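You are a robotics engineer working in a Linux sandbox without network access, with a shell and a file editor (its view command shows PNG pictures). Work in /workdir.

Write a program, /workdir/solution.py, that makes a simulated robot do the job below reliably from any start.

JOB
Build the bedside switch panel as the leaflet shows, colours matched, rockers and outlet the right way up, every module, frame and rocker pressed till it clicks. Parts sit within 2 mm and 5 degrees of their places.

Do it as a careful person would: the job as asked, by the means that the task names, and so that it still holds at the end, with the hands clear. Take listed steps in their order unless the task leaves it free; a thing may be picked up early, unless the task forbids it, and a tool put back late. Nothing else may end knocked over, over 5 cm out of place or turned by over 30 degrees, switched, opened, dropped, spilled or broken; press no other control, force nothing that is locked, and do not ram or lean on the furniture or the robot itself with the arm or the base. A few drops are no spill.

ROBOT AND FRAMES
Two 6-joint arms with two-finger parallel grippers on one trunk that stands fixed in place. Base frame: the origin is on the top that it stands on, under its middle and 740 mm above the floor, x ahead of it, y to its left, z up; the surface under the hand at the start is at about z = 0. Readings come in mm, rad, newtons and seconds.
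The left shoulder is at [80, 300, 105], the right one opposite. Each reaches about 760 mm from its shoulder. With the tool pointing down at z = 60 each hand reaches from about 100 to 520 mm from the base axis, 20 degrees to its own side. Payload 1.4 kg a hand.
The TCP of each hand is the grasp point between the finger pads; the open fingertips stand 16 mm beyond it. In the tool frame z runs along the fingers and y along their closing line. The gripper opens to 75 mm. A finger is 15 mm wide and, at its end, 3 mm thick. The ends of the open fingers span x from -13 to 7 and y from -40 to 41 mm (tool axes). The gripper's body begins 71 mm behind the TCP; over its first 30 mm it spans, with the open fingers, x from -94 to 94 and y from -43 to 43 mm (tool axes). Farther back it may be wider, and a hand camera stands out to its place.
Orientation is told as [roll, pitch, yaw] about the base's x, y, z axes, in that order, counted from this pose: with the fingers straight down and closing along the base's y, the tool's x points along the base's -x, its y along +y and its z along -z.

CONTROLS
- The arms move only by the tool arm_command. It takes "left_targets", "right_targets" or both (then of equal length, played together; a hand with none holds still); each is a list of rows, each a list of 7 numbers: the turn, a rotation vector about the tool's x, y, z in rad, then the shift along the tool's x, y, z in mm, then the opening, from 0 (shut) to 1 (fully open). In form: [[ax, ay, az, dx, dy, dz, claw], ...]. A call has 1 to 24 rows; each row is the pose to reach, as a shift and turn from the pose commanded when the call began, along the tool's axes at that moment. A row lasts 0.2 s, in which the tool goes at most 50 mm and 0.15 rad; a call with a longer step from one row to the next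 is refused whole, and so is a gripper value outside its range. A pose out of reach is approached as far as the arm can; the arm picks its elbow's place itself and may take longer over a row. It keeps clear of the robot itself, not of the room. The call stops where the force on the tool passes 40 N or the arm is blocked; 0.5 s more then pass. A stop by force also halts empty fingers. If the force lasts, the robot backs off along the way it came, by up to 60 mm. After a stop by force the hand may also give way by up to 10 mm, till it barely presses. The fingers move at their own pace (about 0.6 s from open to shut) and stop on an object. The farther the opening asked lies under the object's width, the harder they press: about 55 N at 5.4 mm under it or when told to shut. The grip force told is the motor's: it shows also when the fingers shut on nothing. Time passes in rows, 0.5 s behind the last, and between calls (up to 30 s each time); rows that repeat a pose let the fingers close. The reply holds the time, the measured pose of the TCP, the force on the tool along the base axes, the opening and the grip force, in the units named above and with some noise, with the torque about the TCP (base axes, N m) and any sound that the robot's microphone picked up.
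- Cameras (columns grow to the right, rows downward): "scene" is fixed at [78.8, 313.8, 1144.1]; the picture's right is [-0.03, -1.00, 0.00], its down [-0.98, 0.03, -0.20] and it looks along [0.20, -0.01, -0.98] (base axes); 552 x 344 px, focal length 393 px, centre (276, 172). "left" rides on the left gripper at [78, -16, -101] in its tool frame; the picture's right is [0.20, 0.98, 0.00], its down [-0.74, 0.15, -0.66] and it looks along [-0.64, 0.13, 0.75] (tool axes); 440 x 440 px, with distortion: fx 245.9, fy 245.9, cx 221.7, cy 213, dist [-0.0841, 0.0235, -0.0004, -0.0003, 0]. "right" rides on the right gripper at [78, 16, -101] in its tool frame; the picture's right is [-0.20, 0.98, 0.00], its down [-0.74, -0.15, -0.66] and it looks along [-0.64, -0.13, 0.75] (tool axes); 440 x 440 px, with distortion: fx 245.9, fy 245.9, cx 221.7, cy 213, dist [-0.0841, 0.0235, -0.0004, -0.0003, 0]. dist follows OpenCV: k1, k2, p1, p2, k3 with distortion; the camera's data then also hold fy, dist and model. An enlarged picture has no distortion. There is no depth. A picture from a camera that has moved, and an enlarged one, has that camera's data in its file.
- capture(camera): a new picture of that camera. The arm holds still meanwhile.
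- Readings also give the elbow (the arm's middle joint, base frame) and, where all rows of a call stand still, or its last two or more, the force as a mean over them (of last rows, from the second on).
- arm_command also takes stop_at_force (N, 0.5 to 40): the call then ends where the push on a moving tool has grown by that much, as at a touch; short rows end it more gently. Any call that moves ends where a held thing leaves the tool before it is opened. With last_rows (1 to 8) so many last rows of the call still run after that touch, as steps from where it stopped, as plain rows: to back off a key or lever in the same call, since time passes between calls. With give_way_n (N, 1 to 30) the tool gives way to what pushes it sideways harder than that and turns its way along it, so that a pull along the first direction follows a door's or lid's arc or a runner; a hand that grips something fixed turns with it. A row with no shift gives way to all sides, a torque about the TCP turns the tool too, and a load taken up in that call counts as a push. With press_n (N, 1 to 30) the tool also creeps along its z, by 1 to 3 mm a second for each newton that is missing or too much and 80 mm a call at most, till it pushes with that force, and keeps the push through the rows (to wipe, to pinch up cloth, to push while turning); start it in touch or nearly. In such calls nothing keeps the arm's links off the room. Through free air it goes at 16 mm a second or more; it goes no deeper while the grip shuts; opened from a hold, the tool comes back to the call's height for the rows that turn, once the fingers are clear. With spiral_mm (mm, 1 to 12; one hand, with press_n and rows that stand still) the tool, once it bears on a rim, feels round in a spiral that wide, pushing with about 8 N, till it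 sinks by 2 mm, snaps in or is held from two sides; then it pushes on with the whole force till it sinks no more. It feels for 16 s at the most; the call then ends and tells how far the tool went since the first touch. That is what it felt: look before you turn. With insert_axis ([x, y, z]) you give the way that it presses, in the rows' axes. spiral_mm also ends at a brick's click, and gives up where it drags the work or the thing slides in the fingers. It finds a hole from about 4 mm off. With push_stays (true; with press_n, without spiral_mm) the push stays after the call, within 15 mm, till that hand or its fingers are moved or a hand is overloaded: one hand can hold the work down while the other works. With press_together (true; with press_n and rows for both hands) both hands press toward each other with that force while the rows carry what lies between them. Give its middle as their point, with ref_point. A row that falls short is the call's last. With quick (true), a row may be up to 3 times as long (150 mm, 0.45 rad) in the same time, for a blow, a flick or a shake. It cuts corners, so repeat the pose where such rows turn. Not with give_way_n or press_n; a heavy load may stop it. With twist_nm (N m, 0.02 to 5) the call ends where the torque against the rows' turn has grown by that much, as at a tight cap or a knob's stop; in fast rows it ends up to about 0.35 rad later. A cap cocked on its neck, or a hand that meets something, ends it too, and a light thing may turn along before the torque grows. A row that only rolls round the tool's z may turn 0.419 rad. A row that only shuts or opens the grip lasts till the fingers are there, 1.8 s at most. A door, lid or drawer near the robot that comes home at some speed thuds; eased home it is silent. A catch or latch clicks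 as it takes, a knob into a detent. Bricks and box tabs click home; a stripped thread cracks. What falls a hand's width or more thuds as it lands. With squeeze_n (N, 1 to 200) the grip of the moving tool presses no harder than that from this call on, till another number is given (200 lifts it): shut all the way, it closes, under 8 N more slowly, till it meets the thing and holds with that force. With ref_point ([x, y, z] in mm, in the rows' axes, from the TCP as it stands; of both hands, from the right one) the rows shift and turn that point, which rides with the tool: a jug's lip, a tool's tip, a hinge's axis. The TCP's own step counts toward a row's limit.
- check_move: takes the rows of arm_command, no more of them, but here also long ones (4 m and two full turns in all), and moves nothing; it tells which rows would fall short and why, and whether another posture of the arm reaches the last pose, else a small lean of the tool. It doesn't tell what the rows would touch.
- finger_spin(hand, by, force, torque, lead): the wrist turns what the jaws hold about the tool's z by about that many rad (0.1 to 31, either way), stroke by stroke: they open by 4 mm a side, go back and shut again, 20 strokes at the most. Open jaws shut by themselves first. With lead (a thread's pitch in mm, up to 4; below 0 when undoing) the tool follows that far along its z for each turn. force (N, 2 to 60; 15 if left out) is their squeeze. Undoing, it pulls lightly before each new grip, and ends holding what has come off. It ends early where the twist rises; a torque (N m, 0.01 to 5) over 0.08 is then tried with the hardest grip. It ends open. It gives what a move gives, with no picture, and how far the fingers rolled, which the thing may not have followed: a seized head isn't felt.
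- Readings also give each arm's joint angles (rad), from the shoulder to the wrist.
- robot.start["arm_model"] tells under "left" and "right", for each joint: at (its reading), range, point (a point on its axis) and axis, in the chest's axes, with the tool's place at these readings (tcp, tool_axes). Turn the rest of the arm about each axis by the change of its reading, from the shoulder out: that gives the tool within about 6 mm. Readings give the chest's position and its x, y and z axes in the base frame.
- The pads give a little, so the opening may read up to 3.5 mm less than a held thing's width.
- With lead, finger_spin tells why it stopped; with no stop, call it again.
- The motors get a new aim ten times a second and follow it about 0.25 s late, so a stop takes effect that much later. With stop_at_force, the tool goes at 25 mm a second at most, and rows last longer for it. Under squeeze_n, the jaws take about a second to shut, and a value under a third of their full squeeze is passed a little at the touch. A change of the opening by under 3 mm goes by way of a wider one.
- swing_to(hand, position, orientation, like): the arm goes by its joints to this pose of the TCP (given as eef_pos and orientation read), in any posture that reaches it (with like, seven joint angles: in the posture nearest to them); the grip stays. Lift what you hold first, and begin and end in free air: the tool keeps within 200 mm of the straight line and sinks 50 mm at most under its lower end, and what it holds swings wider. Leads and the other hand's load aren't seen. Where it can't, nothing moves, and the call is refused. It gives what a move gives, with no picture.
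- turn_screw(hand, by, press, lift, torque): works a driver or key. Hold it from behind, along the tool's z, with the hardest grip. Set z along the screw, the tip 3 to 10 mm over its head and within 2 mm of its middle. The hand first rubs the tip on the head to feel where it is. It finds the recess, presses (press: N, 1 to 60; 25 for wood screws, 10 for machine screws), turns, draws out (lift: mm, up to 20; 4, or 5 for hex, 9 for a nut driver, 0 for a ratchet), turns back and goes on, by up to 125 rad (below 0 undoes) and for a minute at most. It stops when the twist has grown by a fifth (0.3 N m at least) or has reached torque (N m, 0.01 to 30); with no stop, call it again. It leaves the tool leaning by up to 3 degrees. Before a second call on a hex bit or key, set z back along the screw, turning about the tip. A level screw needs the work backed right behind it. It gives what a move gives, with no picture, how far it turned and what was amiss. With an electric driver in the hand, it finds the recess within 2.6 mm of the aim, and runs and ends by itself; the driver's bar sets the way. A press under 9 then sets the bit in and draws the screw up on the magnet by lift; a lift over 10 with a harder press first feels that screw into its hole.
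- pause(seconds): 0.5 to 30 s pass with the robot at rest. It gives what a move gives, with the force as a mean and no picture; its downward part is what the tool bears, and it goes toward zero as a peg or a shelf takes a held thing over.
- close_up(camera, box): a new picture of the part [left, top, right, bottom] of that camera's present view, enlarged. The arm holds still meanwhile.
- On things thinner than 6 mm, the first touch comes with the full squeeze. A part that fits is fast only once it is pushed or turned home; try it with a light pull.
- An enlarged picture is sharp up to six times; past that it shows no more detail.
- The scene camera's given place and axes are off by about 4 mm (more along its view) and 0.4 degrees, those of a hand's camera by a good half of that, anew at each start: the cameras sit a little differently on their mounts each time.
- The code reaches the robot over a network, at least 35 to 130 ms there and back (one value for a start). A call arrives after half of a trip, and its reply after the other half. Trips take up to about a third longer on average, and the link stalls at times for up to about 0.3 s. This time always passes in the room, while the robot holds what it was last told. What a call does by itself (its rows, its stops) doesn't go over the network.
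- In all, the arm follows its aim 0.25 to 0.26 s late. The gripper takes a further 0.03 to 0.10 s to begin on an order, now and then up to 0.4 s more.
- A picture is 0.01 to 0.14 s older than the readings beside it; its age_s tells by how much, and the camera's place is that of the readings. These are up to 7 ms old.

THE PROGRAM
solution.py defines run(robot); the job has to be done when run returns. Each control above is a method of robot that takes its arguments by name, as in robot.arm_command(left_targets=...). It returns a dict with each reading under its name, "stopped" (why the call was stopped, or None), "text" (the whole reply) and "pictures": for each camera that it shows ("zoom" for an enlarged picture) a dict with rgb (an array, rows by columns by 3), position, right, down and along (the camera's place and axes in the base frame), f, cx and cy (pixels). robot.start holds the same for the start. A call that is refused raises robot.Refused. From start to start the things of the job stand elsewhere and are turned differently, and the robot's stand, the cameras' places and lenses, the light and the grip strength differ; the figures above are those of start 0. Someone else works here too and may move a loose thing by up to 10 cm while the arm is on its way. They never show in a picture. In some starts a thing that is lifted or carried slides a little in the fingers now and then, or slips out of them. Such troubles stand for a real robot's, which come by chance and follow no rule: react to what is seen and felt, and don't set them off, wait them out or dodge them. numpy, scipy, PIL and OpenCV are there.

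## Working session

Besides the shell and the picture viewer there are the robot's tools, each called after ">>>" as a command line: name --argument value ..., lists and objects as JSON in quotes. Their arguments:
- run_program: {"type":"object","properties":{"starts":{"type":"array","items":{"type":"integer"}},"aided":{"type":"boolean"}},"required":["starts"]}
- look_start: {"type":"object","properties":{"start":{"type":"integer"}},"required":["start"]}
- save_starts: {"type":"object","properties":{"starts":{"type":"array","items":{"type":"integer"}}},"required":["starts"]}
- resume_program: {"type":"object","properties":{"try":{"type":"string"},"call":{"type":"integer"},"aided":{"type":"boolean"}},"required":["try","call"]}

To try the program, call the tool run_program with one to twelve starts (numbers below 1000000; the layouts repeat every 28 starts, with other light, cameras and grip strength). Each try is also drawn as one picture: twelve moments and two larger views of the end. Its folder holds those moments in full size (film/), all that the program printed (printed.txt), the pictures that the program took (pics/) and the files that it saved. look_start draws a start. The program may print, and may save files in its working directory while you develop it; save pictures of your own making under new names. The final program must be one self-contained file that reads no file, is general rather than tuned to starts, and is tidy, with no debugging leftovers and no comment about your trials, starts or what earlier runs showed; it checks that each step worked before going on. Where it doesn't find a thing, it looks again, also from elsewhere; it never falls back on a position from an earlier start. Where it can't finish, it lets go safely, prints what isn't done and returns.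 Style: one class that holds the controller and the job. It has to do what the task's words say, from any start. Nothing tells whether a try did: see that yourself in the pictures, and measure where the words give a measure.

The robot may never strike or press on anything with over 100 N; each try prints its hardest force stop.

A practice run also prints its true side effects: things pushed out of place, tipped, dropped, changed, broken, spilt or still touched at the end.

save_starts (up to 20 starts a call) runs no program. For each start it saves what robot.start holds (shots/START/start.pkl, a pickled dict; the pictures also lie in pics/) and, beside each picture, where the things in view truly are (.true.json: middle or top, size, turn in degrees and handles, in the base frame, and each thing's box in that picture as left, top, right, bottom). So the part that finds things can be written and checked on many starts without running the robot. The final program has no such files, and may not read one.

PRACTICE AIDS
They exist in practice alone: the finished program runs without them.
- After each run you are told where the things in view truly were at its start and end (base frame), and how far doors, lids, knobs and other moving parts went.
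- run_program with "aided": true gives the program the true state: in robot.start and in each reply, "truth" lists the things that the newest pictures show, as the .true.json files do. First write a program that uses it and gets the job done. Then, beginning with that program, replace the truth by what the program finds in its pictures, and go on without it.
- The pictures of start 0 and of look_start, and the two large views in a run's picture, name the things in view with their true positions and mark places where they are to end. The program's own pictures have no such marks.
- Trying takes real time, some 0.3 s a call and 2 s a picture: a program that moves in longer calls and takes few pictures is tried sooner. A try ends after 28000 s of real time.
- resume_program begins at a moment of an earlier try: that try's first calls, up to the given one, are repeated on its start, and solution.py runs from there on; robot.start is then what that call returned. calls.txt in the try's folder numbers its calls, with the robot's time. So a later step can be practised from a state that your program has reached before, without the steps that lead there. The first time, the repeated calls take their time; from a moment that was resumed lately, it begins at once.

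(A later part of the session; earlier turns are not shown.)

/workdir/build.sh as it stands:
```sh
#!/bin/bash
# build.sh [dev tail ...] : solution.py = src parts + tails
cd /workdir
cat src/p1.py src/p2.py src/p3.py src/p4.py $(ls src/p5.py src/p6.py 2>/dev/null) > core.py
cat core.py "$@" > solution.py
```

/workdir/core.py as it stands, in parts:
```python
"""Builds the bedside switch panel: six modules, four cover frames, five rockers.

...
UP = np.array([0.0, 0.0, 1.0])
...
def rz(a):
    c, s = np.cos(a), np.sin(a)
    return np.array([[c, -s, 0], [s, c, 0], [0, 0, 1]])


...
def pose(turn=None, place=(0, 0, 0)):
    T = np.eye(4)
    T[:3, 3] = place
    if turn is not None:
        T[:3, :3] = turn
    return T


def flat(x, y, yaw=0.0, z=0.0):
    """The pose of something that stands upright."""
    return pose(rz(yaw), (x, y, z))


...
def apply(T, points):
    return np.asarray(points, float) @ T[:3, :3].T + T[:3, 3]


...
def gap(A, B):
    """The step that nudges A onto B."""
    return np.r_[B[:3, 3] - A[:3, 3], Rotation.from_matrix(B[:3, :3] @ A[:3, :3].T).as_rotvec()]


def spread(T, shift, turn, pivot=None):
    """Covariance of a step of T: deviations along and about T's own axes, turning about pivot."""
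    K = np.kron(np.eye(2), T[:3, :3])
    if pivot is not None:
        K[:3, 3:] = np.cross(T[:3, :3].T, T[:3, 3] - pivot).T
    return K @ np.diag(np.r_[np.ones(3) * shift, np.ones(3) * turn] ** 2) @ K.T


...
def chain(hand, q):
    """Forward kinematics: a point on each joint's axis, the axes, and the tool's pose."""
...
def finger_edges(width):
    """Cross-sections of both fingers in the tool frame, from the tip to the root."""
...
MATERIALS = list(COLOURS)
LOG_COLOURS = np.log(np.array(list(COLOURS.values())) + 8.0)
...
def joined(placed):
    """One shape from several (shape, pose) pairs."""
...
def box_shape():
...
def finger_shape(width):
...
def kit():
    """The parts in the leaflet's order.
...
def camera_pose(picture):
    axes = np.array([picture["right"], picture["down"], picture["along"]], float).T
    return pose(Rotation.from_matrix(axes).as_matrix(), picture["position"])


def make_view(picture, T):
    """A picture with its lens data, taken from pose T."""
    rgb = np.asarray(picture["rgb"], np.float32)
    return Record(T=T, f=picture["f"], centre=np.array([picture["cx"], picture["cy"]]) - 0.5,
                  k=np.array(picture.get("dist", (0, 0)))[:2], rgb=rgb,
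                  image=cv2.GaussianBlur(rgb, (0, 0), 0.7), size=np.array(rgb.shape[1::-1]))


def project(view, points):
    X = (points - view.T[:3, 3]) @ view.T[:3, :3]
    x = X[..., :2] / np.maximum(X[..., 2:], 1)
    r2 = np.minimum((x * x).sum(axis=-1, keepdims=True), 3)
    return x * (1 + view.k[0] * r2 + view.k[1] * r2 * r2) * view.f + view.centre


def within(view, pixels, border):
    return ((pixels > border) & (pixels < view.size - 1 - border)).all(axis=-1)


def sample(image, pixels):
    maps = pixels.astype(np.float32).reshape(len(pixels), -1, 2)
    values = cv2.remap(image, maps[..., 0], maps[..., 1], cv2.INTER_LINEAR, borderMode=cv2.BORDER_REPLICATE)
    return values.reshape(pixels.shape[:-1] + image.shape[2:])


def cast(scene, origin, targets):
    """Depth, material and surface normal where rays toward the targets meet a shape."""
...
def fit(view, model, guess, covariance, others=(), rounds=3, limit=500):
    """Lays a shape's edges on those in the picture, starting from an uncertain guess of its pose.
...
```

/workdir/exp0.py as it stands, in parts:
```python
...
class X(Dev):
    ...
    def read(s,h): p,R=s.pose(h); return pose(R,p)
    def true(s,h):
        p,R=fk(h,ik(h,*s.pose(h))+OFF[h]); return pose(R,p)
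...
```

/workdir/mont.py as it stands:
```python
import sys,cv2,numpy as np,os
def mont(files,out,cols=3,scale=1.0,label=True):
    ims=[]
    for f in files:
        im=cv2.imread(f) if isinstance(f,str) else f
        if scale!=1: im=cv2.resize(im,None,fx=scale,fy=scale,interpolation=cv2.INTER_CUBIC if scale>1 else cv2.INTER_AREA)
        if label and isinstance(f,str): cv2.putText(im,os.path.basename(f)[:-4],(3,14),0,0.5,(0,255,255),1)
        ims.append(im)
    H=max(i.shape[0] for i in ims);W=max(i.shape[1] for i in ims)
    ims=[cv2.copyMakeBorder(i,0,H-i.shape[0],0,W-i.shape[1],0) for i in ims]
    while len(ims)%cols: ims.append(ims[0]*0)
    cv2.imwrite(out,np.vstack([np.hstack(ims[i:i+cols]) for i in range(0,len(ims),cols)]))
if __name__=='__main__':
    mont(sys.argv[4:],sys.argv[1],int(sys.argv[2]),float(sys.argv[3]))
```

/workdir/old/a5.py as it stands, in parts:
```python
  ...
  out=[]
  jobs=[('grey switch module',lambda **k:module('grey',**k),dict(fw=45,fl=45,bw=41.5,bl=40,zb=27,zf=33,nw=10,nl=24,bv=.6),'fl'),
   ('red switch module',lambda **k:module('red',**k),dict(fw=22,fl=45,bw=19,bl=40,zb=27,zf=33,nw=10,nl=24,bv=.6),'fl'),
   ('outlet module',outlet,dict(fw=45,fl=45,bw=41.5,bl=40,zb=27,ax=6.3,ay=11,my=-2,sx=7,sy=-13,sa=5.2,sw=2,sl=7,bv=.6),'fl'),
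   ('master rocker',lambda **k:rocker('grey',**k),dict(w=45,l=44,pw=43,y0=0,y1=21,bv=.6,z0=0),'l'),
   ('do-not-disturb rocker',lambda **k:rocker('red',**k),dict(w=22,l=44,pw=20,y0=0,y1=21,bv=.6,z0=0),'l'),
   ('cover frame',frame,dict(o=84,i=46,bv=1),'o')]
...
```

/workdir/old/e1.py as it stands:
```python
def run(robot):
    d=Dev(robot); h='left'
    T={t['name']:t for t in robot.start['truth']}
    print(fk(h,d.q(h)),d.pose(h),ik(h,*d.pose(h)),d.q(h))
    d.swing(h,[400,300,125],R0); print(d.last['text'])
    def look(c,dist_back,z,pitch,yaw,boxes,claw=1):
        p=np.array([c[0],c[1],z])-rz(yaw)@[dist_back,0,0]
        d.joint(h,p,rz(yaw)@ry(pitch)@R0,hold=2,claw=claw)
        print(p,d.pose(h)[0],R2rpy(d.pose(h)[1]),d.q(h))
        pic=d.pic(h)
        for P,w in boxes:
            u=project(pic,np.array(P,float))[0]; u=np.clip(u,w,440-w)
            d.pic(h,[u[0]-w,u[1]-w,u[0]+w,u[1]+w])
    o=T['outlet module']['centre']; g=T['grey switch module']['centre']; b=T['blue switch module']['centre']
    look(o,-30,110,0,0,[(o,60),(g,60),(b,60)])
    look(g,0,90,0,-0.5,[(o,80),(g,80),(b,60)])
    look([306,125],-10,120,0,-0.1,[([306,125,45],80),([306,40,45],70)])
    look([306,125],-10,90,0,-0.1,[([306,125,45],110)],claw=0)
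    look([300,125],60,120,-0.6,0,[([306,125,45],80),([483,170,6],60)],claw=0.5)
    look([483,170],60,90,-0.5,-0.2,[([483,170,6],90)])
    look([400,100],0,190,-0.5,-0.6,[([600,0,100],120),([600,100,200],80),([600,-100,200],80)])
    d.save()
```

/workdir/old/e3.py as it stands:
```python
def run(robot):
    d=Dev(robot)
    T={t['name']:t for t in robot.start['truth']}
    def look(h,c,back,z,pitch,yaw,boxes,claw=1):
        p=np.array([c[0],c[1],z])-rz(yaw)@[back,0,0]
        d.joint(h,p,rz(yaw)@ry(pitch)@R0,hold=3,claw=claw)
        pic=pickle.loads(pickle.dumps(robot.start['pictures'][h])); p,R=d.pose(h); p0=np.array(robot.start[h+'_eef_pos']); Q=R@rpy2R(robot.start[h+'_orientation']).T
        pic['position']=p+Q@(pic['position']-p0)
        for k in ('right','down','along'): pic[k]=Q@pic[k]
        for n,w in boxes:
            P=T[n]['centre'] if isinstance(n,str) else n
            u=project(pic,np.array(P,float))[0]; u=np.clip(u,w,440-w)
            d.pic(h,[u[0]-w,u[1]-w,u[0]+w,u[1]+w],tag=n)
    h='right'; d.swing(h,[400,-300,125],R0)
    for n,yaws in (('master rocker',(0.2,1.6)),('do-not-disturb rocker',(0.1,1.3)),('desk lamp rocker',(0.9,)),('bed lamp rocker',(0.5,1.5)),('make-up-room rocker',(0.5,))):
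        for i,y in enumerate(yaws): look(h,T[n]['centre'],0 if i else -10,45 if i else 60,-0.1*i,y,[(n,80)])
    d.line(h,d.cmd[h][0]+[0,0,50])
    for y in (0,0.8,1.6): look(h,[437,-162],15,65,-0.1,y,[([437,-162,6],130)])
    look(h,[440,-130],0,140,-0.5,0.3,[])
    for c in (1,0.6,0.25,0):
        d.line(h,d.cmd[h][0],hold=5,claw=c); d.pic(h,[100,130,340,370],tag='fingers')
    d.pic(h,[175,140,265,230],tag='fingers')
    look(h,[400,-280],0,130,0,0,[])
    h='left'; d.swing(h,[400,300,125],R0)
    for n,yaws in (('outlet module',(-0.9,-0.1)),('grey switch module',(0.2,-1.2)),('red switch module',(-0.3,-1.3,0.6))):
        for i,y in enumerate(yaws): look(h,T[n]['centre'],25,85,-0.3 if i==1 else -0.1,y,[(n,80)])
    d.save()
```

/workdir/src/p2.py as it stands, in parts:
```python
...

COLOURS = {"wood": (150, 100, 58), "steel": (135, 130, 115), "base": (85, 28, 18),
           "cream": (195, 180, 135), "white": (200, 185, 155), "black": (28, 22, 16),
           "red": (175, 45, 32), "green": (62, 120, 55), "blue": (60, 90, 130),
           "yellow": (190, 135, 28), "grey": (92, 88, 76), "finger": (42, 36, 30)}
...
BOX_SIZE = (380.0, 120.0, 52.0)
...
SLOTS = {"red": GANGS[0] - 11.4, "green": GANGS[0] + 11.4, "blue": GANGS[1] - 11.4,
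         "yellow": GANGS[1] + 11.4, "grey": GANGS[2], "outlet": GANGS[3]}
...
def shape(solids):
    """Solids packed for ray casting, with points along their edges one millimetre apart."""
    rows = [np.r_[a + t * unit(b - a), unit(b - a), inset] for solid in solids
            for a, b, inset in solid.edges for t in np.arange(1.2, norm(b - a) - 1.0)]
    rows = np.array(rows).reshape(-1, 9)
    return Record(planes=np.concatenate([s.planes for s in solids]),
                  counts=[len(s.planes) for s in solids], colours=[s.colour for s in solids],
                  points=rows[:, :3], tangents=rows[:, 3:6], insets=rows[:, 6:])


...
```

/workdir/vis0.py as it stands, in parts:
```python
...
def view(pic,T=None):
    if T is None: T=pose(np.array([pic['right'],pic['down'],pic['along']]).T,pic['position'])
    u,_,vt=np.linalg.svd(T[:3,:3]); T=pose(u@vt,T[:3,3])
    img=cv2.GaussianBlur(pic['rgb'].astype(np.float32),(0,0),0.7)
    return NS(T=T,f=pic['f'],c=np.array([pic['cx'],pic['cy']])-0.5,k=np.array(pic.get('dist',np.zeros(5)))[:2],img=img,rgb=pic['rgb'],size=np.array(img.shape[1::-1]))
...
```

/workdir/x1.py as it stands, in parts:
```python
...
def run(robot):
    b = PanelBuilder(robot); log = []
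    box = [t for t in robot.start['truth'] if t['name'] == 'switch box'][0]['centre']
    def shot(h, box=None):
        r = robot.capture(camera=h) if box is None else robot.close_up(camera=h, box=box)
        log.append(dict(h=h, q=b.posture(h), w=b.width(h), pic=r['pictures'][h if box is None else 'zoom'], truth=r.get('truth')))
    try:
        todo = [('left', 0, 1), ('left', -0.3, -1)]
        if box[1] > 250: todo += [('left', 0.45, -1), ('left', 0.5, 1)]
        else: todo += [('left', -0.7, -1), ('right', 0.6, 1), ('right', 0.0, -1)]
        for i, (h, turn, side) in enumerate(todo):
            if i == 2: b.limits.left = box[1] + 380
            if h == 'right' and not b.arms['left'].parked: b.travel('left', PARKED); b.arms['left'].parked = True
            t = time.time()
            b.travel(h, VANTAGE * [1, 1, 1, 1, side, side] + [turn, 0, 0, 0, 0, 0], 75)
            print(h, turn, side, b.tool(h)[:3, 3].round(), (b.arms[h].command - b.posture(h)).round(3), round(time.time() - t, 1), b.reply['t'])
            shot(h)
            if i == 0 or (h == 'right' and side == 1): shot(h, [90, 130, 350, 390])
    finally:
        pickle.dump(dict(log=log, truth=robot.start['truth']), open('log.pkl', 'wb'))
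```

View /workdir/v/m.png

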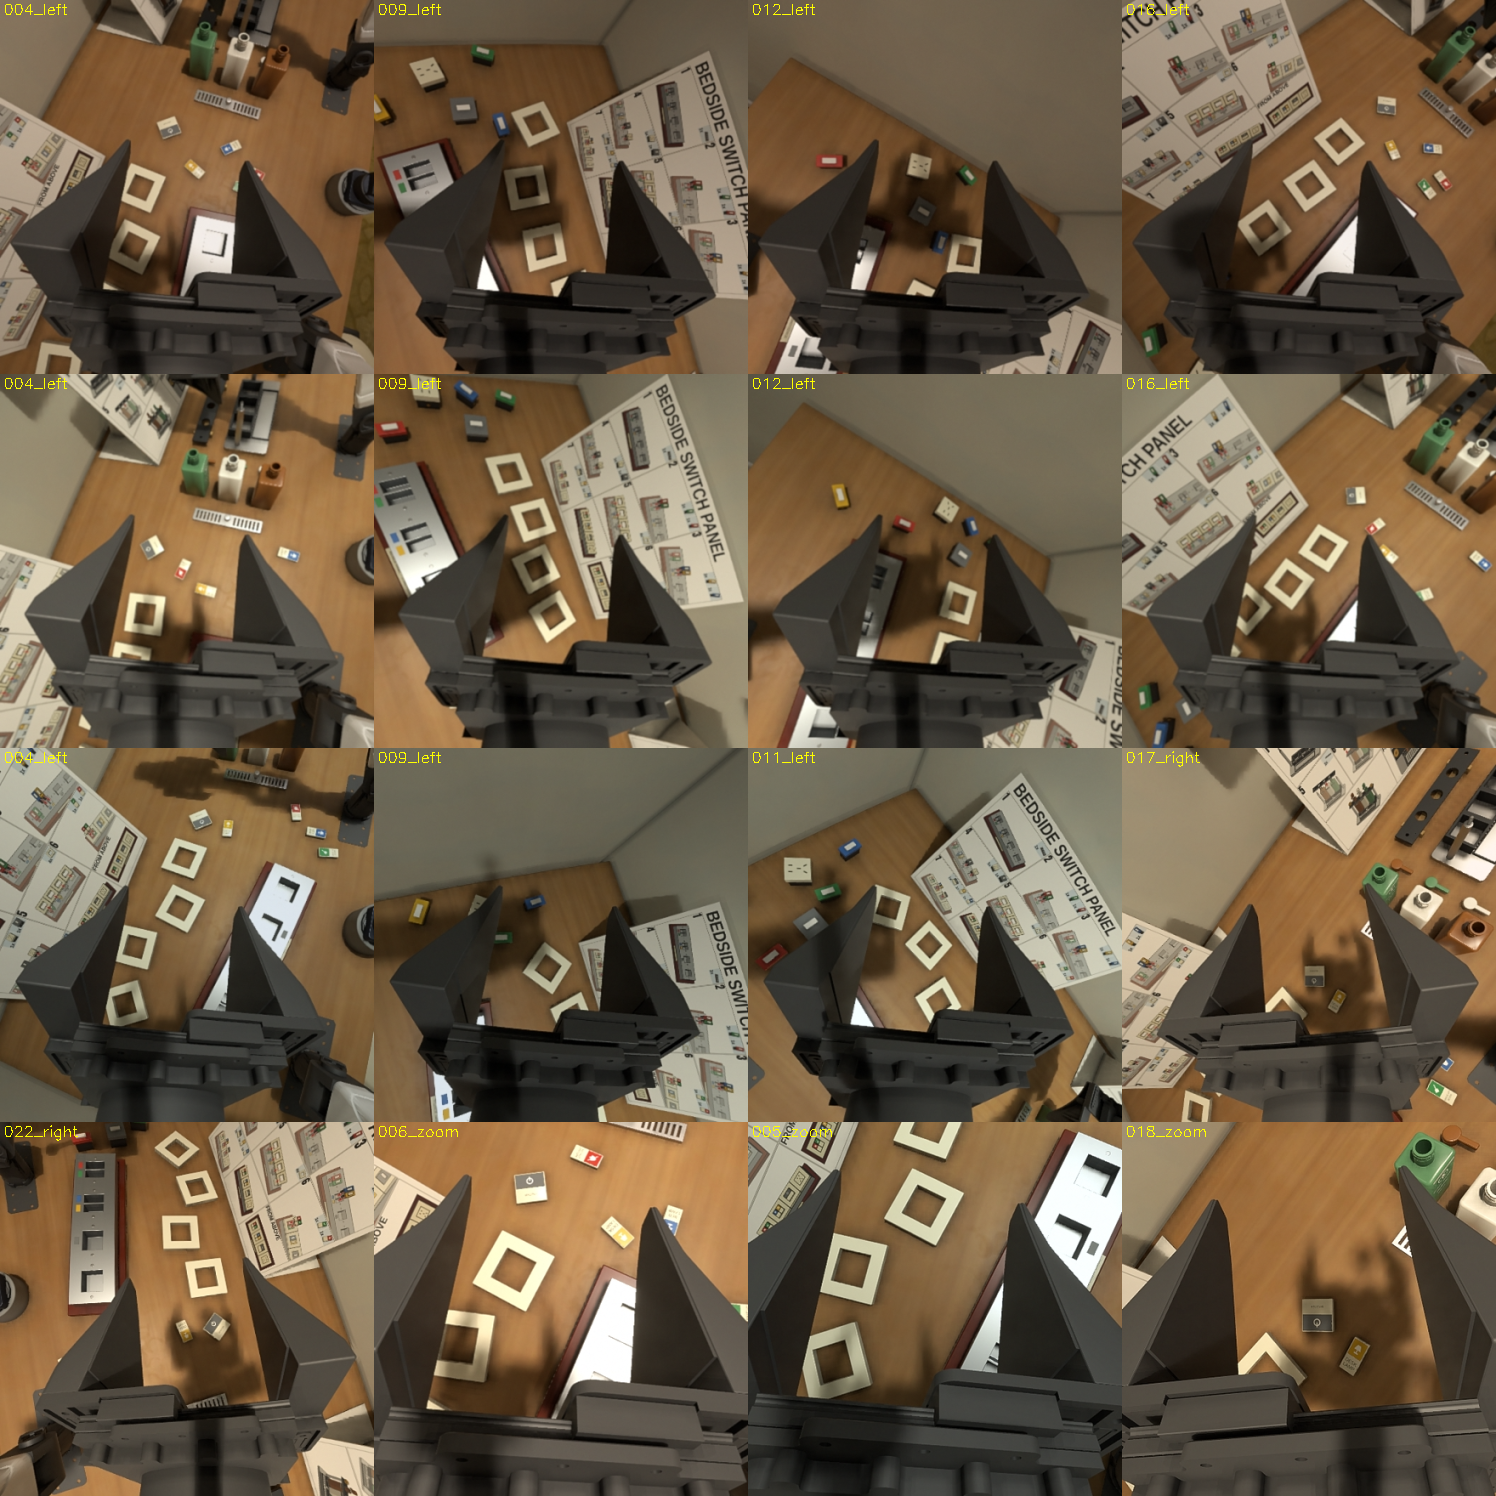

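```bash
cd /workdir && cat > dev.py <<'E'
"""offline helpers"""
import pickle,json,glob,os,time,sys
from core import *
np.set_printoptions(precision=2,suppress=True,linewidth=170)
NAMES={'red switch module':'red module','green switch module':'green module','blue switch module':'blue module','yellow switch module':'yellow module','grey switch module':'grey module','outlet module':'outlet','do-not-disturb rocker':'red rocker','make-up-room rocker':'green rocker','bed lamp rocker':'blue rocker','desk lamp rocker':'yellow rocker','master rocker':'grey rocker','switch box':'box'}
def layout(s):
    seen=[]
    for f in glob.glob(f'shots/{s%28}/pics/*.true.json'): seen+=json.load(open(f))['things']
    if os.path.exists('extra.json'): seen+=json.load(open('extra.json')).get(str(s%28),[])
    out={}; fr=set()
    for t in seen:
        T=flat(*t['centre'][:2],np.radians(t['yaw']))
        if t['name']=='cover frame': fr.add((t['centre'][1],t['centre'][0],t['yaw']))
        elif t['name'] in NAMES: out[NAMES[t['name']]]=T
    for k,(y,x,a) in enumerate(sorted(fr,reverse=True)): out[f'frame {k+1}']=flat(x,y,np.radians(a))
    return out
def overlay(view,fits,s=1.5,text=''):
    im=cv2.resize(view.rgb[...,::-1].astype(np.uint8),None,fx=s,fy=s,interpolation=cv2.INTER_CUBIC)
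    for r in fits:
        for p,f in zip(getattr(r,'pixels',[]),getattr(r,'found',[])):
            cv2.circle(im,tuple(int(x) for x in (p+.5)*s*4),3,(0,255,0) if f>.3 else (0,0,255),-1,cv2.LINE_AA,2)
    for i,l in enumerate(text.split('\n')): cv2.putText(im,l,(3,14+14*i),0,.45,(0,255,255),1)
    return im
E
export OMP_NUM_THREADS=1; python3 - <<'E'
from dev import *
from mont import mont
parts={p.name:p for p in kit()}; stats={}; ims=[]
for s in range(28):
    L=layout(s); miss=[n for n in parts if n not in L]
    if miss: print(s,miss)
for s in (28,29,31,34):
    d=pickle.load(open(f'runs/016_start{s}/log.pkl','rb')); L=layout(s)
    for e in d['log']:
        if 'dist' not in e['pic']: continue
        v=make_view(e['pic'],camera_pose(e['pic'])); F=[(finger_shape(e['w']),chain(e['h'],e['q']).tool)]
        allm=joined([(box_shape() if n=='box' else parts[n].shape,T) for n,T in L.items() if n!='box'])
        t=time.time(); C=spread(pose(),6,.04,v.T[:3,3])
        c=flat(*v.T[:2,3]); allm=joined([(allm,inv(c))]); r=fit(v,allm,c,spread(c,6,.04,v.T[:3,3]+[0,0,80]),F,limit=400,rounds=4)
        ims.append(overlay(v,[r],.85,'%d %.2f'%(s,r.score)))
        if r.score<.45: continue
        for n,T in L.items():
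            if n=='box': m=box_shape(); g=np.mgrid[-188:189:3,-58:59:3].reshape(2,-1).T
            else: m=parts[n].shape; w,l=np.array(parts[n].size[:2])/2-2; g=np.mgrid[-w:w:2,-l:l:2].reshape(2,-1).T
            dep,mat,_=cast(m,np.array([0,0,5000.]),np.c_[g,np.zeros(len(g))]); P=np.c_[g,5000-dep]; ok=mat>0
            T=r.T@inv(c)@T; P=apply(T,P[ok]); mat=mat[ok]; u=project(v,P)
            if not (within(v,u,5)&(u[:,1]<290)).mean()>(.3 if n=='box' else .99): continue
            vis=within(v,u,5)&(u[:,1]<290)&(cast(joined([(finger_shape(e['w']+d_),F[0][1]) for d_ in (-8,0,10,20)]),v.T[:3,3],P)[0]>1e5)
            if vis.mean()<(.2 if n=='box' else .99): continue
            a=np.linspace(0,6.28,40); ring=apply(T,np.c_[np.cos(a)*(200 if n=='box' else 60 if 'frame' in n else 40),np.sin(a)*(85 if n=='box' else 60 if 'frame' in n else 40),0*a])
            W=np.log(sample(v.image,project(v,ring))+8); W=W[(W[:,0]-W[:,1]>.25)]
            if len(W)<5: continue
            W=np.median(W,0); col=np.log(sample(v.image,u)+8)-W
            stats.setdefault('woodabs',[]).append([W[0]-W[1],W[2]-W[1],W.mean()])
            for k in set(mat[vis]):
                x=np.median(col[vis&(mat==k)],0); stats.setdefault(MATERIALS[k]+' '+n.split()[-1].strip('1234'),[]).append([x[0]-x[1],x[2]-x[1],x.mean()])
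mont(ims,'v/m.png',4)
for k in sorted(stats): x=np.array(stats[k]); print(k.ljust(15),len(x),x.mean(0),x.std(0),x.min(0),x.max(0))
D=LOG_COLOURS-LOG_COLOURS[0]
for m,x in zip(MATERIALS,D): print(m,np.array([x[0]-x[1],x[2]-x[1],x.mean()]))
E
```

```text
3 ['blue module', 'grey module']
4 ['outlet']
6 ['yellow module']
8 ['blue rocker']
10 ['red module']
13 ['blue rocker']
14 ['blue rocker']
15 ['red module', 'grey module', 'outlet', 'red rocker', 'green rocker', 'blue rocker', 'grey rocker']
19 ['green rocker']
20 ['yellow module']Traceback (most recent call last):
  File "<stdin>", line 20, in <module>
  File "/workdir/core.py", line 362, in cast
    return depth, np.where(depth < 1e6, scene.colours[enter.argmin(axis=1)], 0), planes[face, :3]
                                        ~~~~~~~~~~~~~^^^^^^^^^^^^^^^^^^^^^^
TypeError: only integer scalar arrays can be converted to a scalar index
```

View /workdir/v/m.png

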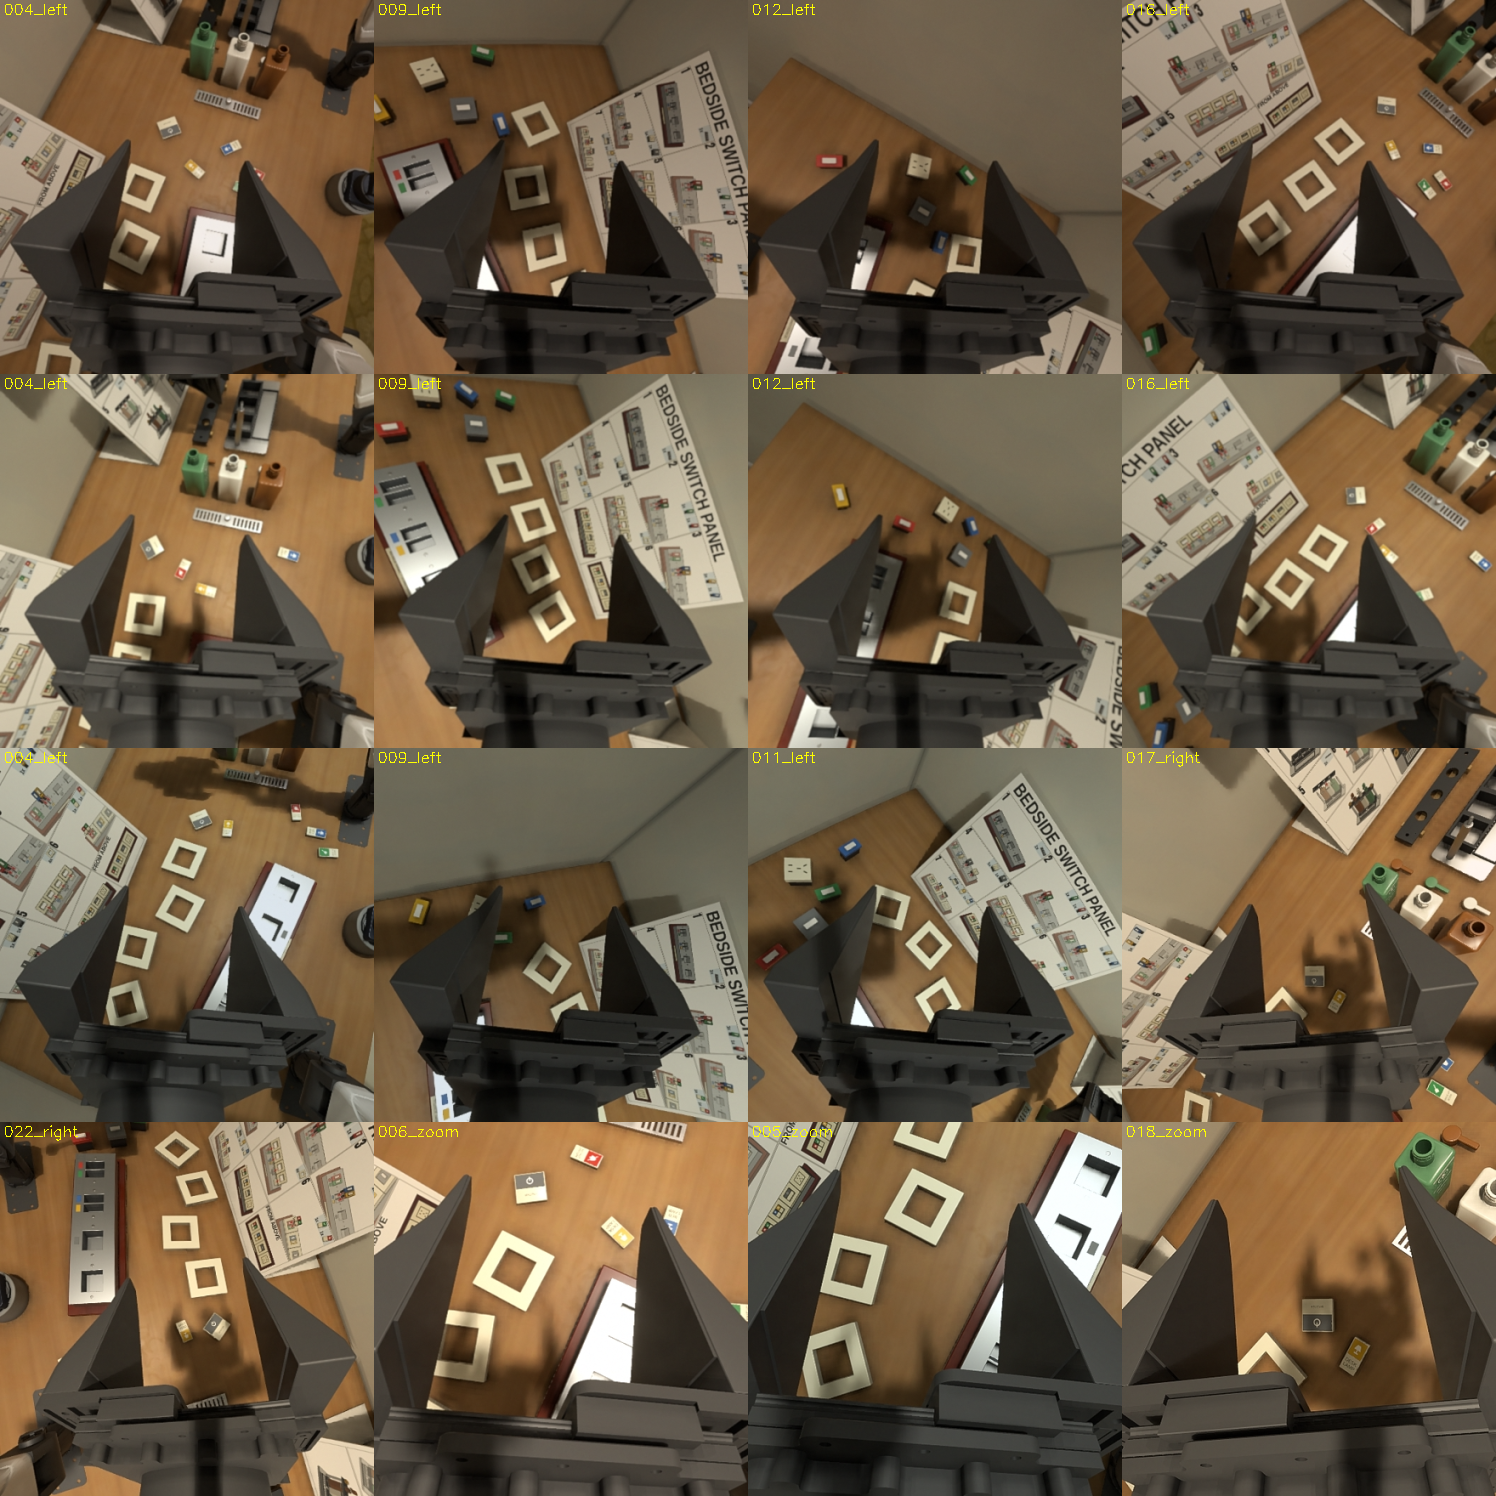

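```bash
cd /workdir && sed -i 's/counts=\[len(s.planes) for s in solids\], colours=\[s.colour for s in solids\],/counts=[len(s.planes) for s in solids], colours=np.array([s.colour for s in solids]),/' src/p2.py && ./build.sh x1.py && cat > t1.py <<'E'
from dev import *
from mont import mont
parts={p.name:p for p in kit()}; stats={}; ims=[]
for s in (28,29,31,34):
    d=pickle.load(open(f'runs/016_start{s}/log.pkl','rb')); L=layout(s)
    for e in d['log']:
        if 'dist' not in e['pic']: continue
        v=make_view(e['pic'],camera_pose(e['pic'])); F=[(finger_shape(e['w']),chain(e['h'],e['q']).tool)]
        allm=joined([(box_shape() if n=='box' else parts[n].shape,T) for n,T in L.items() if n!='box'])
        c=flat(*v.T[:2,3]); allm=joined([(allm,inv(c))]); r=fit(v,allm,c,spread(c,6,.04,v.T[:3,3]+[0,0,80]),F,limit=400,rounds=4)
        ims.append(overlay(v,[r],.6,'%d %.2f'%(s,r.score))); print(s,round(r.score,2),gap(c,r.T))
        if r.score<.45: continue
        for n,T in L.items():
            if n=='box': m=box_shape(); g=np.mgrid[-188:189:3,-58:59:3].reshape(2,-1).T
            else: m=parts[n].shape; w,l=np.array(parts[n].size[:2])/2-2; g=np.mgrid[-w:w:2,-l:l:2].reshape(2,-1).T
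            dep,mat,_=cast(m,np.array([0,0,50000.]),np.c_[g,np.zeros(len(g))]); P=np.c_[g,50000-dep]; ok=mat>0
            T=r.T@inv(c)@T; P=apply(T,P[ok]); mat=mat[ok]; u=project(v,P)
            vis=within(v,u,5)&(u[:,1]<290)&(cast(joined([(finger_shape(e['w']+d_),F[0][1]) for d_ in (-8,0,10,20)]),v.T[:3,3],P)[0]>1e5)
            if vis.mean()<(.2 if n=='box' else .99): continue
            a=np.linspace(0,6.28,40); ring=apply(T,np.c_[np.cos(a)*(200 if n=='box' else 60 if 'frame' in n else 40),np.sin(a)*(85 if n=='box' else 60 if 'frame' in n else 40),0*a])
            W=np.log(sample(v.image,project(v,ring))+8); W=W[(W[:,0]-W[:,1]>.25)]
            if len(W)<5: continue
            W=np.median(W,0); col=np.log(sample(v.image,u)+8)-W
            stats.setdefault('woodabs',[]).append([W[0]-W[1],W[2]-W[1],W.mean()])
            for k in set(mat[vis]):
                x=np.median(col[vis&(mat==k)],0); stats.setdefault(MATERIALS[k]+' '+n.split()[-1].strip('1234'),[]).append([x[0]-x[1],x[2]-x[1],x.mean()])
mont(ims,'v/m.png',5)
for k in sorted(stats): x=np.array(stats[k]); print(k.ljust(15),len(x),x.mean(0),x.std(0),x.min(0),x.max(0))
D=LOG_COLOURS-LOG_COLOURS[0]
for m,x in zip(MATERIALS,D): print(m,np.array([x[0]-x[1],x[2]-x[1],x.mean()]))
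E
export OMP_NUM_THREADS=1; python3 t1.py
```

```text
28 0.58 [26.08  3.7   7.77 -0.   -0.06 -0.03]
28 0.59 [12.79 -3.96  7.26  0.   -0.03 -0.02]
28 0.54 [ 6.75 15.78  9.92  0.04 -0.02 -0.02]
28 0.57 [21.6  21.75  0.25  0.04 -0.05 -0.04]
29 0.61 [12.56  4.32 -1.1   0.01 -0.02 -0.02]
29 0.57 [ 3.07  3.54  4.87  0.02 -0.01 -0.01]
29 0.51 [-5.13  9.56  6.04  0.02  0.   -0.01]
29 0.6 [ 7.77 13.39 -3.17  0.03 -0.02 -0.01]
31 0.63 [-12.51   3.19  -7.9    0.01   0.02   0.03]
31 0.59 [ 0.51  8.48  0.61  0.02 -0.    0.02]
31 0.52 [-3.14  0.06  3.14  0.    0.    0.02]
31 0.61 [-13.05  -3.91  -4.41  -0.     0.03   0.03]
34 0.59 [  3.44 -13.42   5.9   -0.03  -0.    -0.01]
34 0.61 [-1.02 -5.91 -8.7  -0.01  0.01 -0.01]
34 0.65 [-4.68 -7.83 -9.83 -0.02  0.01 -0.  ]
34 0.0 [0. 0. 0. 0. 0. 0.]
34 0.65 [-4.98 16.    7.28  0.05  0.01 -0.03]
base box        2 [ 0.07  0.17 -0.38] [0.15 0.14 0.18] [-0.08  0.03 -0.56] [ 0.22  0.32 -0.2 ]
black outlet    6 [-0.26  0.3   0.73] [0.01 0.04 0.22] [-0.27  0.27  0.52] [-0.24  0.38  1.12]
blue box        2 [-0.57  0.62  0.23] [0.04 0.08 0.15] [-0.61  0.54  0.08] [-0.54  0.7   0.37]
blue module     4 [-0.56  0.77  0.08] [0.03 0.05 0.04] [-0.59  0.72  0.05] [-0.51  0.82  0.15]
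blue rocker     6 [-0.4   0.61  0.18] [0.03 0.03 0.02] [-0.44  0.57  0.13] [-0.34  0.66  0.21]
cream           11 [-0.26  0.3   0.79] [0.01 0.02 0.05] [-0.27  0.26  0.73] [-0.24  0.32  0.88]
cream box       1 [-0.31  0.41  0.23] [0. 0. 0.] [-0.31  0.41  0.23] [-0.31  0.41  0.23]
cream outlet    6 [-0.26  0.33  0.94] [0.01 0.03 0.16] [-0.28  0.3   0.8 ] [-0.25  0.39  1.24]
cream rocker    23 [-0.26  0.31  0.59] [0.03 0.06 0.17] [-0.33  0.24  0.37] [-0.21  0.42  1.3 ]
green box       2 [-0.71  0.07  0.09] [0.05 0.08 0.12] [-0.76 -0.01 -0.03] [-0.66  0.16  0.2 ]
green module    5 [-0.73  0.01  0.05] [0.03 0.02 0.07] [-0.75 -0.01 -0.03] [-0.67  0.04  0.15]
green rocker    2 [-0.55  0.08  0.12] [0.05 0.03 0.03] [-0.6   0.06  0.09] [-0.5   0.11  0.14]
grey box        1 [-0.32  0.43  0.22] [0. 0. 0.] [-0.32  0.43  0.22] [-0.32  0.43  0.22]
grey module     2 [-0.28  0.42  0.21] [0.01 0.   0.01] [-0.29  0.41  0.2 ] [-0.28  0.42  0.22]
grey rocker     6 [-0.26  0.37  0.11] [0.02 0.02 0.02] [-0.29  0.35  0.09] [-0.24  0.4   0.13]
red box         1 [ 0.37  0.33 -0.08] [0. 0. 0.] [ 0.37  0.33 -0.08] [ 0.37  0.33 -0.08]
red module      2 [ 0.48  0.18 -0.04] [0.09 0.04 0.14] [ 0.39  0.13 -0.18] [0.57 0.22 0.1 ]
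red rocker      5 [0.19 0.26 0.21] [0.02 0.04 0.27] [0.15 0.19 0.02] [0.22 0.32 0.73]
steel box       2 [-0.37  0.34  0.32] [0.06 0.08 0.13] [-0.43  0.26  0.19] [-0.31  0.42  0.46]
white module    14 [-0.3   0.39  0.75] [0.05 0.06 0.12] [-0.35  0.27  0.56] [-0.19  0.48  1.  ]
woodabs         56 [ 0.33 -0.49  4.52] [0.05 0.05 0.31] [ 0.25 -0.64  3.81] [ 0.51 -0.35  5.17]
yellow box      1 [-0.14 -0.28  0.33] [0. 0. 0.] [-0.14 -0.28  0.33] [-0.14 -0.28  0.33]
yellow module   1 [-0.07 -0.54  0.14] [0. 0. 0.] [-0.07 -0.54  0.14] [-0.07 -0.54  0.14]
yellow rocker   4 [-0.17 -0.13  0.25] [0.09 0.14 0.03] [-0.27 -0.27  0.21] [-0.07  0.1   0.29]
wood [0. 0. 0.]
steel [-0.34  0.38  0.26]
base [ 0.57  0.17 -0.85]
cream [-0.3   0.22  0.53]
white [-0.31  0.32  0.59]
black [-0.2   0.27 -1.26]
red [ 0.86  0.21 -0.36]
green [-0.98 -0.22 -0.23]
blue [-0.75  0.83 -0.07]
yellow [-0.06 -0.89 -0.03]
grey [-0.34  0.36 -0.11]
finger [-0.25  0.35 -0.87]
```

```bash
cd /workdir && python3 - <<'E'
import re
s=open('src/p2.py').read()
s=s.replace('"wood": (150, 100, 58)','"wood": (128, 87, 50)')
open('src/p2.py','w').write(s)
s=open('src/p3.py').read()
s=s.rstrip('\n')+'''


def tones(view):
    """For each pixel, how well each material explains its colour next to that of the wood around."""
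    def features(rgb):
        logs = np.log(np.asarray(rgb, np.float32) + 8)
        return np.stack([logs[..., 0] - logs[..., 1], logs[..., 2] - logs[..., 1], logs.mean(axis=-1)], axis=-1)

    seen = features(cv2.GaussianBlur(view.rgb, (0, 0), 0.5))
    wood = features(COLOURS["wood"])
    hue = wood[:2]
    for width in (0.15, 0.1, 0.08, 0.07):
        wooden = np.exp(-0.5 * (((seen[..., :2] - hue) / width) ** 2).sum(axis=2, keepdims=True)) + 1e-9
        hue = (seen[..., :2] * wooden).sum(axis=(0, 1)) / wooden.sum()
    small = cv2.resize(np.concatenate([seen * wooden, wooden], axis=2), None, fx=0.25, fy=0.25,
                       interpolation=cv2.INTER_AREA)
    near = cv2.GaussianBlur(small, (0, 0), 3 * view.f / view.T[2, 3]) + 0.03 * small.mean(axis=(0, 1))
    seen = seen - cv2.resize(near[..., :3] / near[..., 3:], tuple(view.size)) + wood
    misfits = []
    for name, colour in COLOURS.items():
        shades = [np.add(colour, paler * np.subtract(COLOURS["white"], colour))
                  for paler in ((0, 0.15, 0.3) if name in SLOTS else (0,))]
        widths = np.array([0.11, 0.11, {"wood": 0.6, "steel": 1.0}.get(name, 0.3)], np.float32)
        misfits.append(np.min([(((seen - features(shade)) / widths) ** 2).sum(axis=2) for shade in shades], axis=0))
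    misfits = np.array(misfits, np.float32)
    likely = (1 + (misfits - misfits.min(axis=0)) / 4) ** -2
    likely[0] = np.maximum(likely[0], 0.7 * likely[MATERIALS.index("black")])
    return likely


def skin(model, size, step):
    """A shape and a margin of table as seen from above: points, their materials, and their weights."""
    x, y = (np.arange(step / 2, side / 2 + 8, step) for side in size[:2])
    grid = np.stack(np.meshgrid(np.r_[-x, x], np.r_[-y, y], 0), axis=-1).reshape(-1, 3)
    depth, materials, _ = cast(model, 1e5 * UP, grid)
    grid[:, 2] = np.where(materials > 0, 1e5 - depth, size[2] - 4)
    weights = np.sqrt(np.bincount(materials))
    return [(material, grid[materials == material], weight / weights.sum())
            for material, weight in enumerate(weights) if weight]


def in_sight(view, points):
    """Which points show in the picture, clear of the hand."""
    ahead = (points - view.T[:3, 3]) @ view.T[:3, 2] > 1
    pixels = project(view, points)
    return ahead & within(view, pixels, 1) & (sample(view.hidden, pixels) < 0.5)


def likeness(view, patches, T):
    """How well the colours in the picture fit a thing at pose T, from 0 to 1."""
    score = 1.0
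    for material, points, weight in patches:
        points = apply(T, points)
        likely = sample(view.tones[material], project(view, points))
        clear = in_sight(view, points)
        score *= ((likely @ clear + 0.5) / (clear.sum() + 1)) ** weight
    return score


def candidates(view, patches, cell, yaws, count):
    """The upright poses on the table at which a thing's colours fit the picture best, with scores."""
    eye, height = view.T[:3, 3], max(patches, key=lambda patch: patch[2] * (patch[0] > 0))[1][:, 2].mean()
    xs, ys = np.arange(30, 650, cell), np.arange(eye[1] - 520, eye[1] + 520, cell)
    grid = np.stack(np.meshgrid(xs, ys, height), axis=-1)[:, :, 0]
    clear, pixels = in_sight(view, grid), project(view, grid)
    maps = [np.where(clear, sample(view.tones[material], pixels), 0.3).astype(np.float32) for material, _, _ in patches]
    half = int(max(norm(points[:, :2], axis=1).max() for _, points, _ in patches) / cell) + 2
    scores = np.zeros((len(yaws),) + clear.shape, np.float32)
    for score, yaw in zip(scores, yaws):
        for likely, (_, points, weight) in zip(maps, patches):
            x, y, _ = np.rint(points @ rz(yaw).T / cell).astype(int).T + half
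            kernel = np.zeros((2 * half + 1,) * 2, np.float32)
            np.add.at(kernel, (y, x), 1 / len(points))
            score += weight * np.log(cv2.filter2D(likely, -1, kernel, borderType=cv2.BORDER_REPLICATE) + 1e-3)
    best, found = np.exp(scores.max(axis=0)), []
    for _ in range(count):
        row, column = np.unravel_index(best.argmax(), best.shape)
        found.append((best[row, column], flat(xs[column], ys[row], yaws[scores[:, row, column].argmax()])))
        best[norm(grid - grid[row, column], axis=2) < 25] = 0
    return found


def shadow_of(view, shapes):
    """A mask of the pixels that the given shapes may cover."""
    mask = np.zeros(view.size[::-1], np.float32)
    for points in shapes:
        outline = cv2.convexHull(np.rint(project(view, points)).astype(np.int32))
        cv2.fillConvexPoly(mask, outline, 1.0)
        cv2.polylines(mask, [outline], True, 1.0, int(view.f / 16))
    return mask


'''
open('src/p3.py','w').write(s)
E
./build.sh x1.py; cat > t2.py <<'E'
from dev import *
from mont import mont
parts={p.name:p for p in kit() if p.name not in('frame 2','frame 3','frame 4')}; ims=[]
SK={n:skin(p.shape,p.size,1.5 if n=='outlet' else 2) for n,p in parts.items()}; SB=skin(box_shape(),BOX_SIZE,3)
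res={}
for s in (28,29,31,34):
    d=pickle.load(open(f'runs/016_start{s}/log.pkl','rb')); L=layout(s)
    for e in d['log']:
        if 'dist' not in e['pic']: continue
        t=time.time()
        v=make_view(e['pic'],camera_pose(e['pic'])); T=chain(e['h'],e['q']).tool
        rings=finger_edges(e['w'])
        v.hidden=shadow_of(v,[apply(T,np.r_[r.reshape(-1,3),r[3]+[0,9*sg,0]]) for r,sg in zip(rings,(-1,1))]+[apply(T,[(x,y,z) for x in(-90,10) for y in(-65,65) for z in (-50,-110)])])
        v.tones=tones(v); t1=time.time()-t
        cl=np.array(list(COLOURS.values()))[v.tones.argmax(0)]*(1-.6*v.hidden[...,None]); ims.append(cl[...,::-1].astype(np.uint8))
        c=candidates(v,SB,6,np.arange(-np.pi,0,.09),2); t2=time.time()-t
        print(s,'box',[(round(a,2),gap(L['box'],b)[[0,1,5]]) for a,b in c])
        for n,p in parts.items():
            c=candidates(v,SK[n],3 if p.kind!='frame' else 4,np.arange(0,2*np.pi/len(p.turns),np.pi/12),5 if p.kind=='frame' else 2)
            tr=[T for m,T in L.items() if m==n or m[:5]==n[:5]=='frame']
            if not tr: continue
            hit=[min(norm(gap(T,b)[:2]) for T in tr)<38 for a,b in c]
            vis=[in_sight(v,apply(T,[(x,y,10) for x in(-25,25) for y in(-25,25)])).all() for T in tr]
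            r=res.setdefault(n,[[],[],0])
            for h,(a,b) in zip(hit,c): r[0 if h else 1].append(a)
            r[2]+=sum(vis)
print(t1,t2,time.time()-t)
for n,(a,b,k) in res.items(): print(n,k,'true',np.sort(a)[::-1][:k+2][-12:],'false',np.sort(b)[::-1][:6])
mont(ims[:12],'v/m.png',4,.8)
E
export OMP_NUM_THREADS=1; python3 t2.py
```

```text
28 box [(np.float32(0.36), array([ 386.  , -186.1 ,    1.38])), (np.float32(0.35), array([ 398. , -162.1,    1.2]))]
28 box [(np.float32(0.38), array([ 2.  , -0.3 , -0.06])), (np.float32(0.37), array([ 14.  , 437.7 ,   1.38]))]
28 box [(np.float32(0.32), array([-46.  , 144.4 ,   0.12])), (np.float32(0.32), array([-112.  ,  126.4 ,   -0.51]))]
28 box [(np.float32(0.36), array([398.  , 116.1 ,   1.38])), (np.float32(0.35), array([368.  , 116.1 ,   1.38]))]
29 box [(np.float32(0.36), array([ 360.  , -170.3 ,    1.61])), (np.float32(0.36), array([ 384.  , -140.3 ,    1.25]))]
29 box [(np.float32(0.37), array([  0.  , 463.2 ,   1.61])), (np.float32(0.36), array([ 18.  , 481.2 ,   1.43]))]
29 box [(np.float32(0.33), array([-126.  ,  153.  ,   -0.28])), (np.float32(0.33), array([-138.  ,  123.  ,   -0.28]))]
29 box [(np.float32(0.39), array([384.  , 124.9 ,   1.61])), (np.float32(0.37), array([354.  , 124.9 ,   1.61]))]
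31 box [(np.float32(0.33), array([-138.  , -244.  ,    0.84])), (np.float32(0.33), array([-114.  , -262.  ,    0.84]))]
31 box [(np.float32(0.49), array([0.  , 8.  , 0.03])), (np.float32(0.44), array([-18.  , 152.  ,   0.03]))]
31 box [(np.float32(0.34), array([ 60.  , 103.6 ,   1.02])), (np.float32(0.33), array([366.  , 277.6 ,   1.29]))]
31 box [(np.float32(0.35), array([312.  , -90.7 ,  -0.06])), (np.float32(0.35), array([396.  ,   5.3 ,   1.38]))]
34 box [(np.float32(0.39), array([  5.  , -23.1 ,  -0.03])), (np.float32(0.38), array([-19.  , -11.1 ,   0.15]))]
34 box [(np.float32(0.36), array([ -1.  , 460.7 ,   1.68])), (np.float32(0.35), array([ 47.  , 664.7 ,   1.68]))]
34 box [(np.float32(0.36), array([119.  , 439.2 ,   1.68])), (np.float32(0.36), array([239.  , 529.2 ,  -0.48]))]
34 box [(np.float32(0.34), array([ 101.  , -765.3 ,    0.24])), (np.float32(0.34), array([ -25.  , -615.3 ,    1.68]))]
34 box [(np.float32(0.54), array([ 5.  , 45.6 ,  0.06])), (np.float32(0.44), array([-1.  , -2.4 , -0.03]))]
0.39589405059814453 1.538548231124878 6.060282468795776
red module 3 true [0.82 0.72 0.64 0.43] false [0.62 0.61 0.57 0.57 0.55 0.54]
green module 6 true [0.8  0.73 0.71 0.7  0.64 0.48] false [0.61 0.59 0.57 0.54 0.49 0.45]
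blue module 3 true [0.7  0.7  0.67 0.64 0.43] false [0.56 0.55 0.53 0.52 0.42 0.42]
yellow module 1 true [0.78 0.71 0.6 ] false [0.58 0.57 0.56 0.52 0.51 0.51]
grey module 3 true [0.84 0.79 0.76] false [0.8  0.8  0.8  0.79 0.79 0.71]
outlet 7 true [0.62 0.6  0.58 0.55 0.53 0.53 0.5 ] false [0.57 0.55 0.55 0.54 0.54 0.54]
frame 1 20 true [0.77 0.77 0.76 0.75 0.74 0.74 0.72 0.69 0.67 0.6  0.6  0.59] false [0.65 0.65 0.64 0.64 0.63 0.63]
red rocker 5 true [0.81 0.76 0.68 0.64 0.63] false [0.83 0.53 0.53 0.52 0.5  0.5 ]
green rocker 2 true [0.83 0.83 0.73] false [0.62 0.6  0.59 0.59 0.58 0.57]
blue rocker 5 true [0.82 0.79 0.78 0.77 0.72 0.65 0.41] false [0.53 0.53 0.5  0.5  0.5  0.5 ]
yellow rocker 4 true [0.83 0.83 0.78 0.77 0.74 0.69] false [0.55 0.54 0.54 0.53 0.52 0.51]
grey rocker 6 true [0.89 0.88 0.87 0.86 0.78 0.74 0.69 0.68] false [0.73 0.73 0.72 0.72 0.71 0.68]
```

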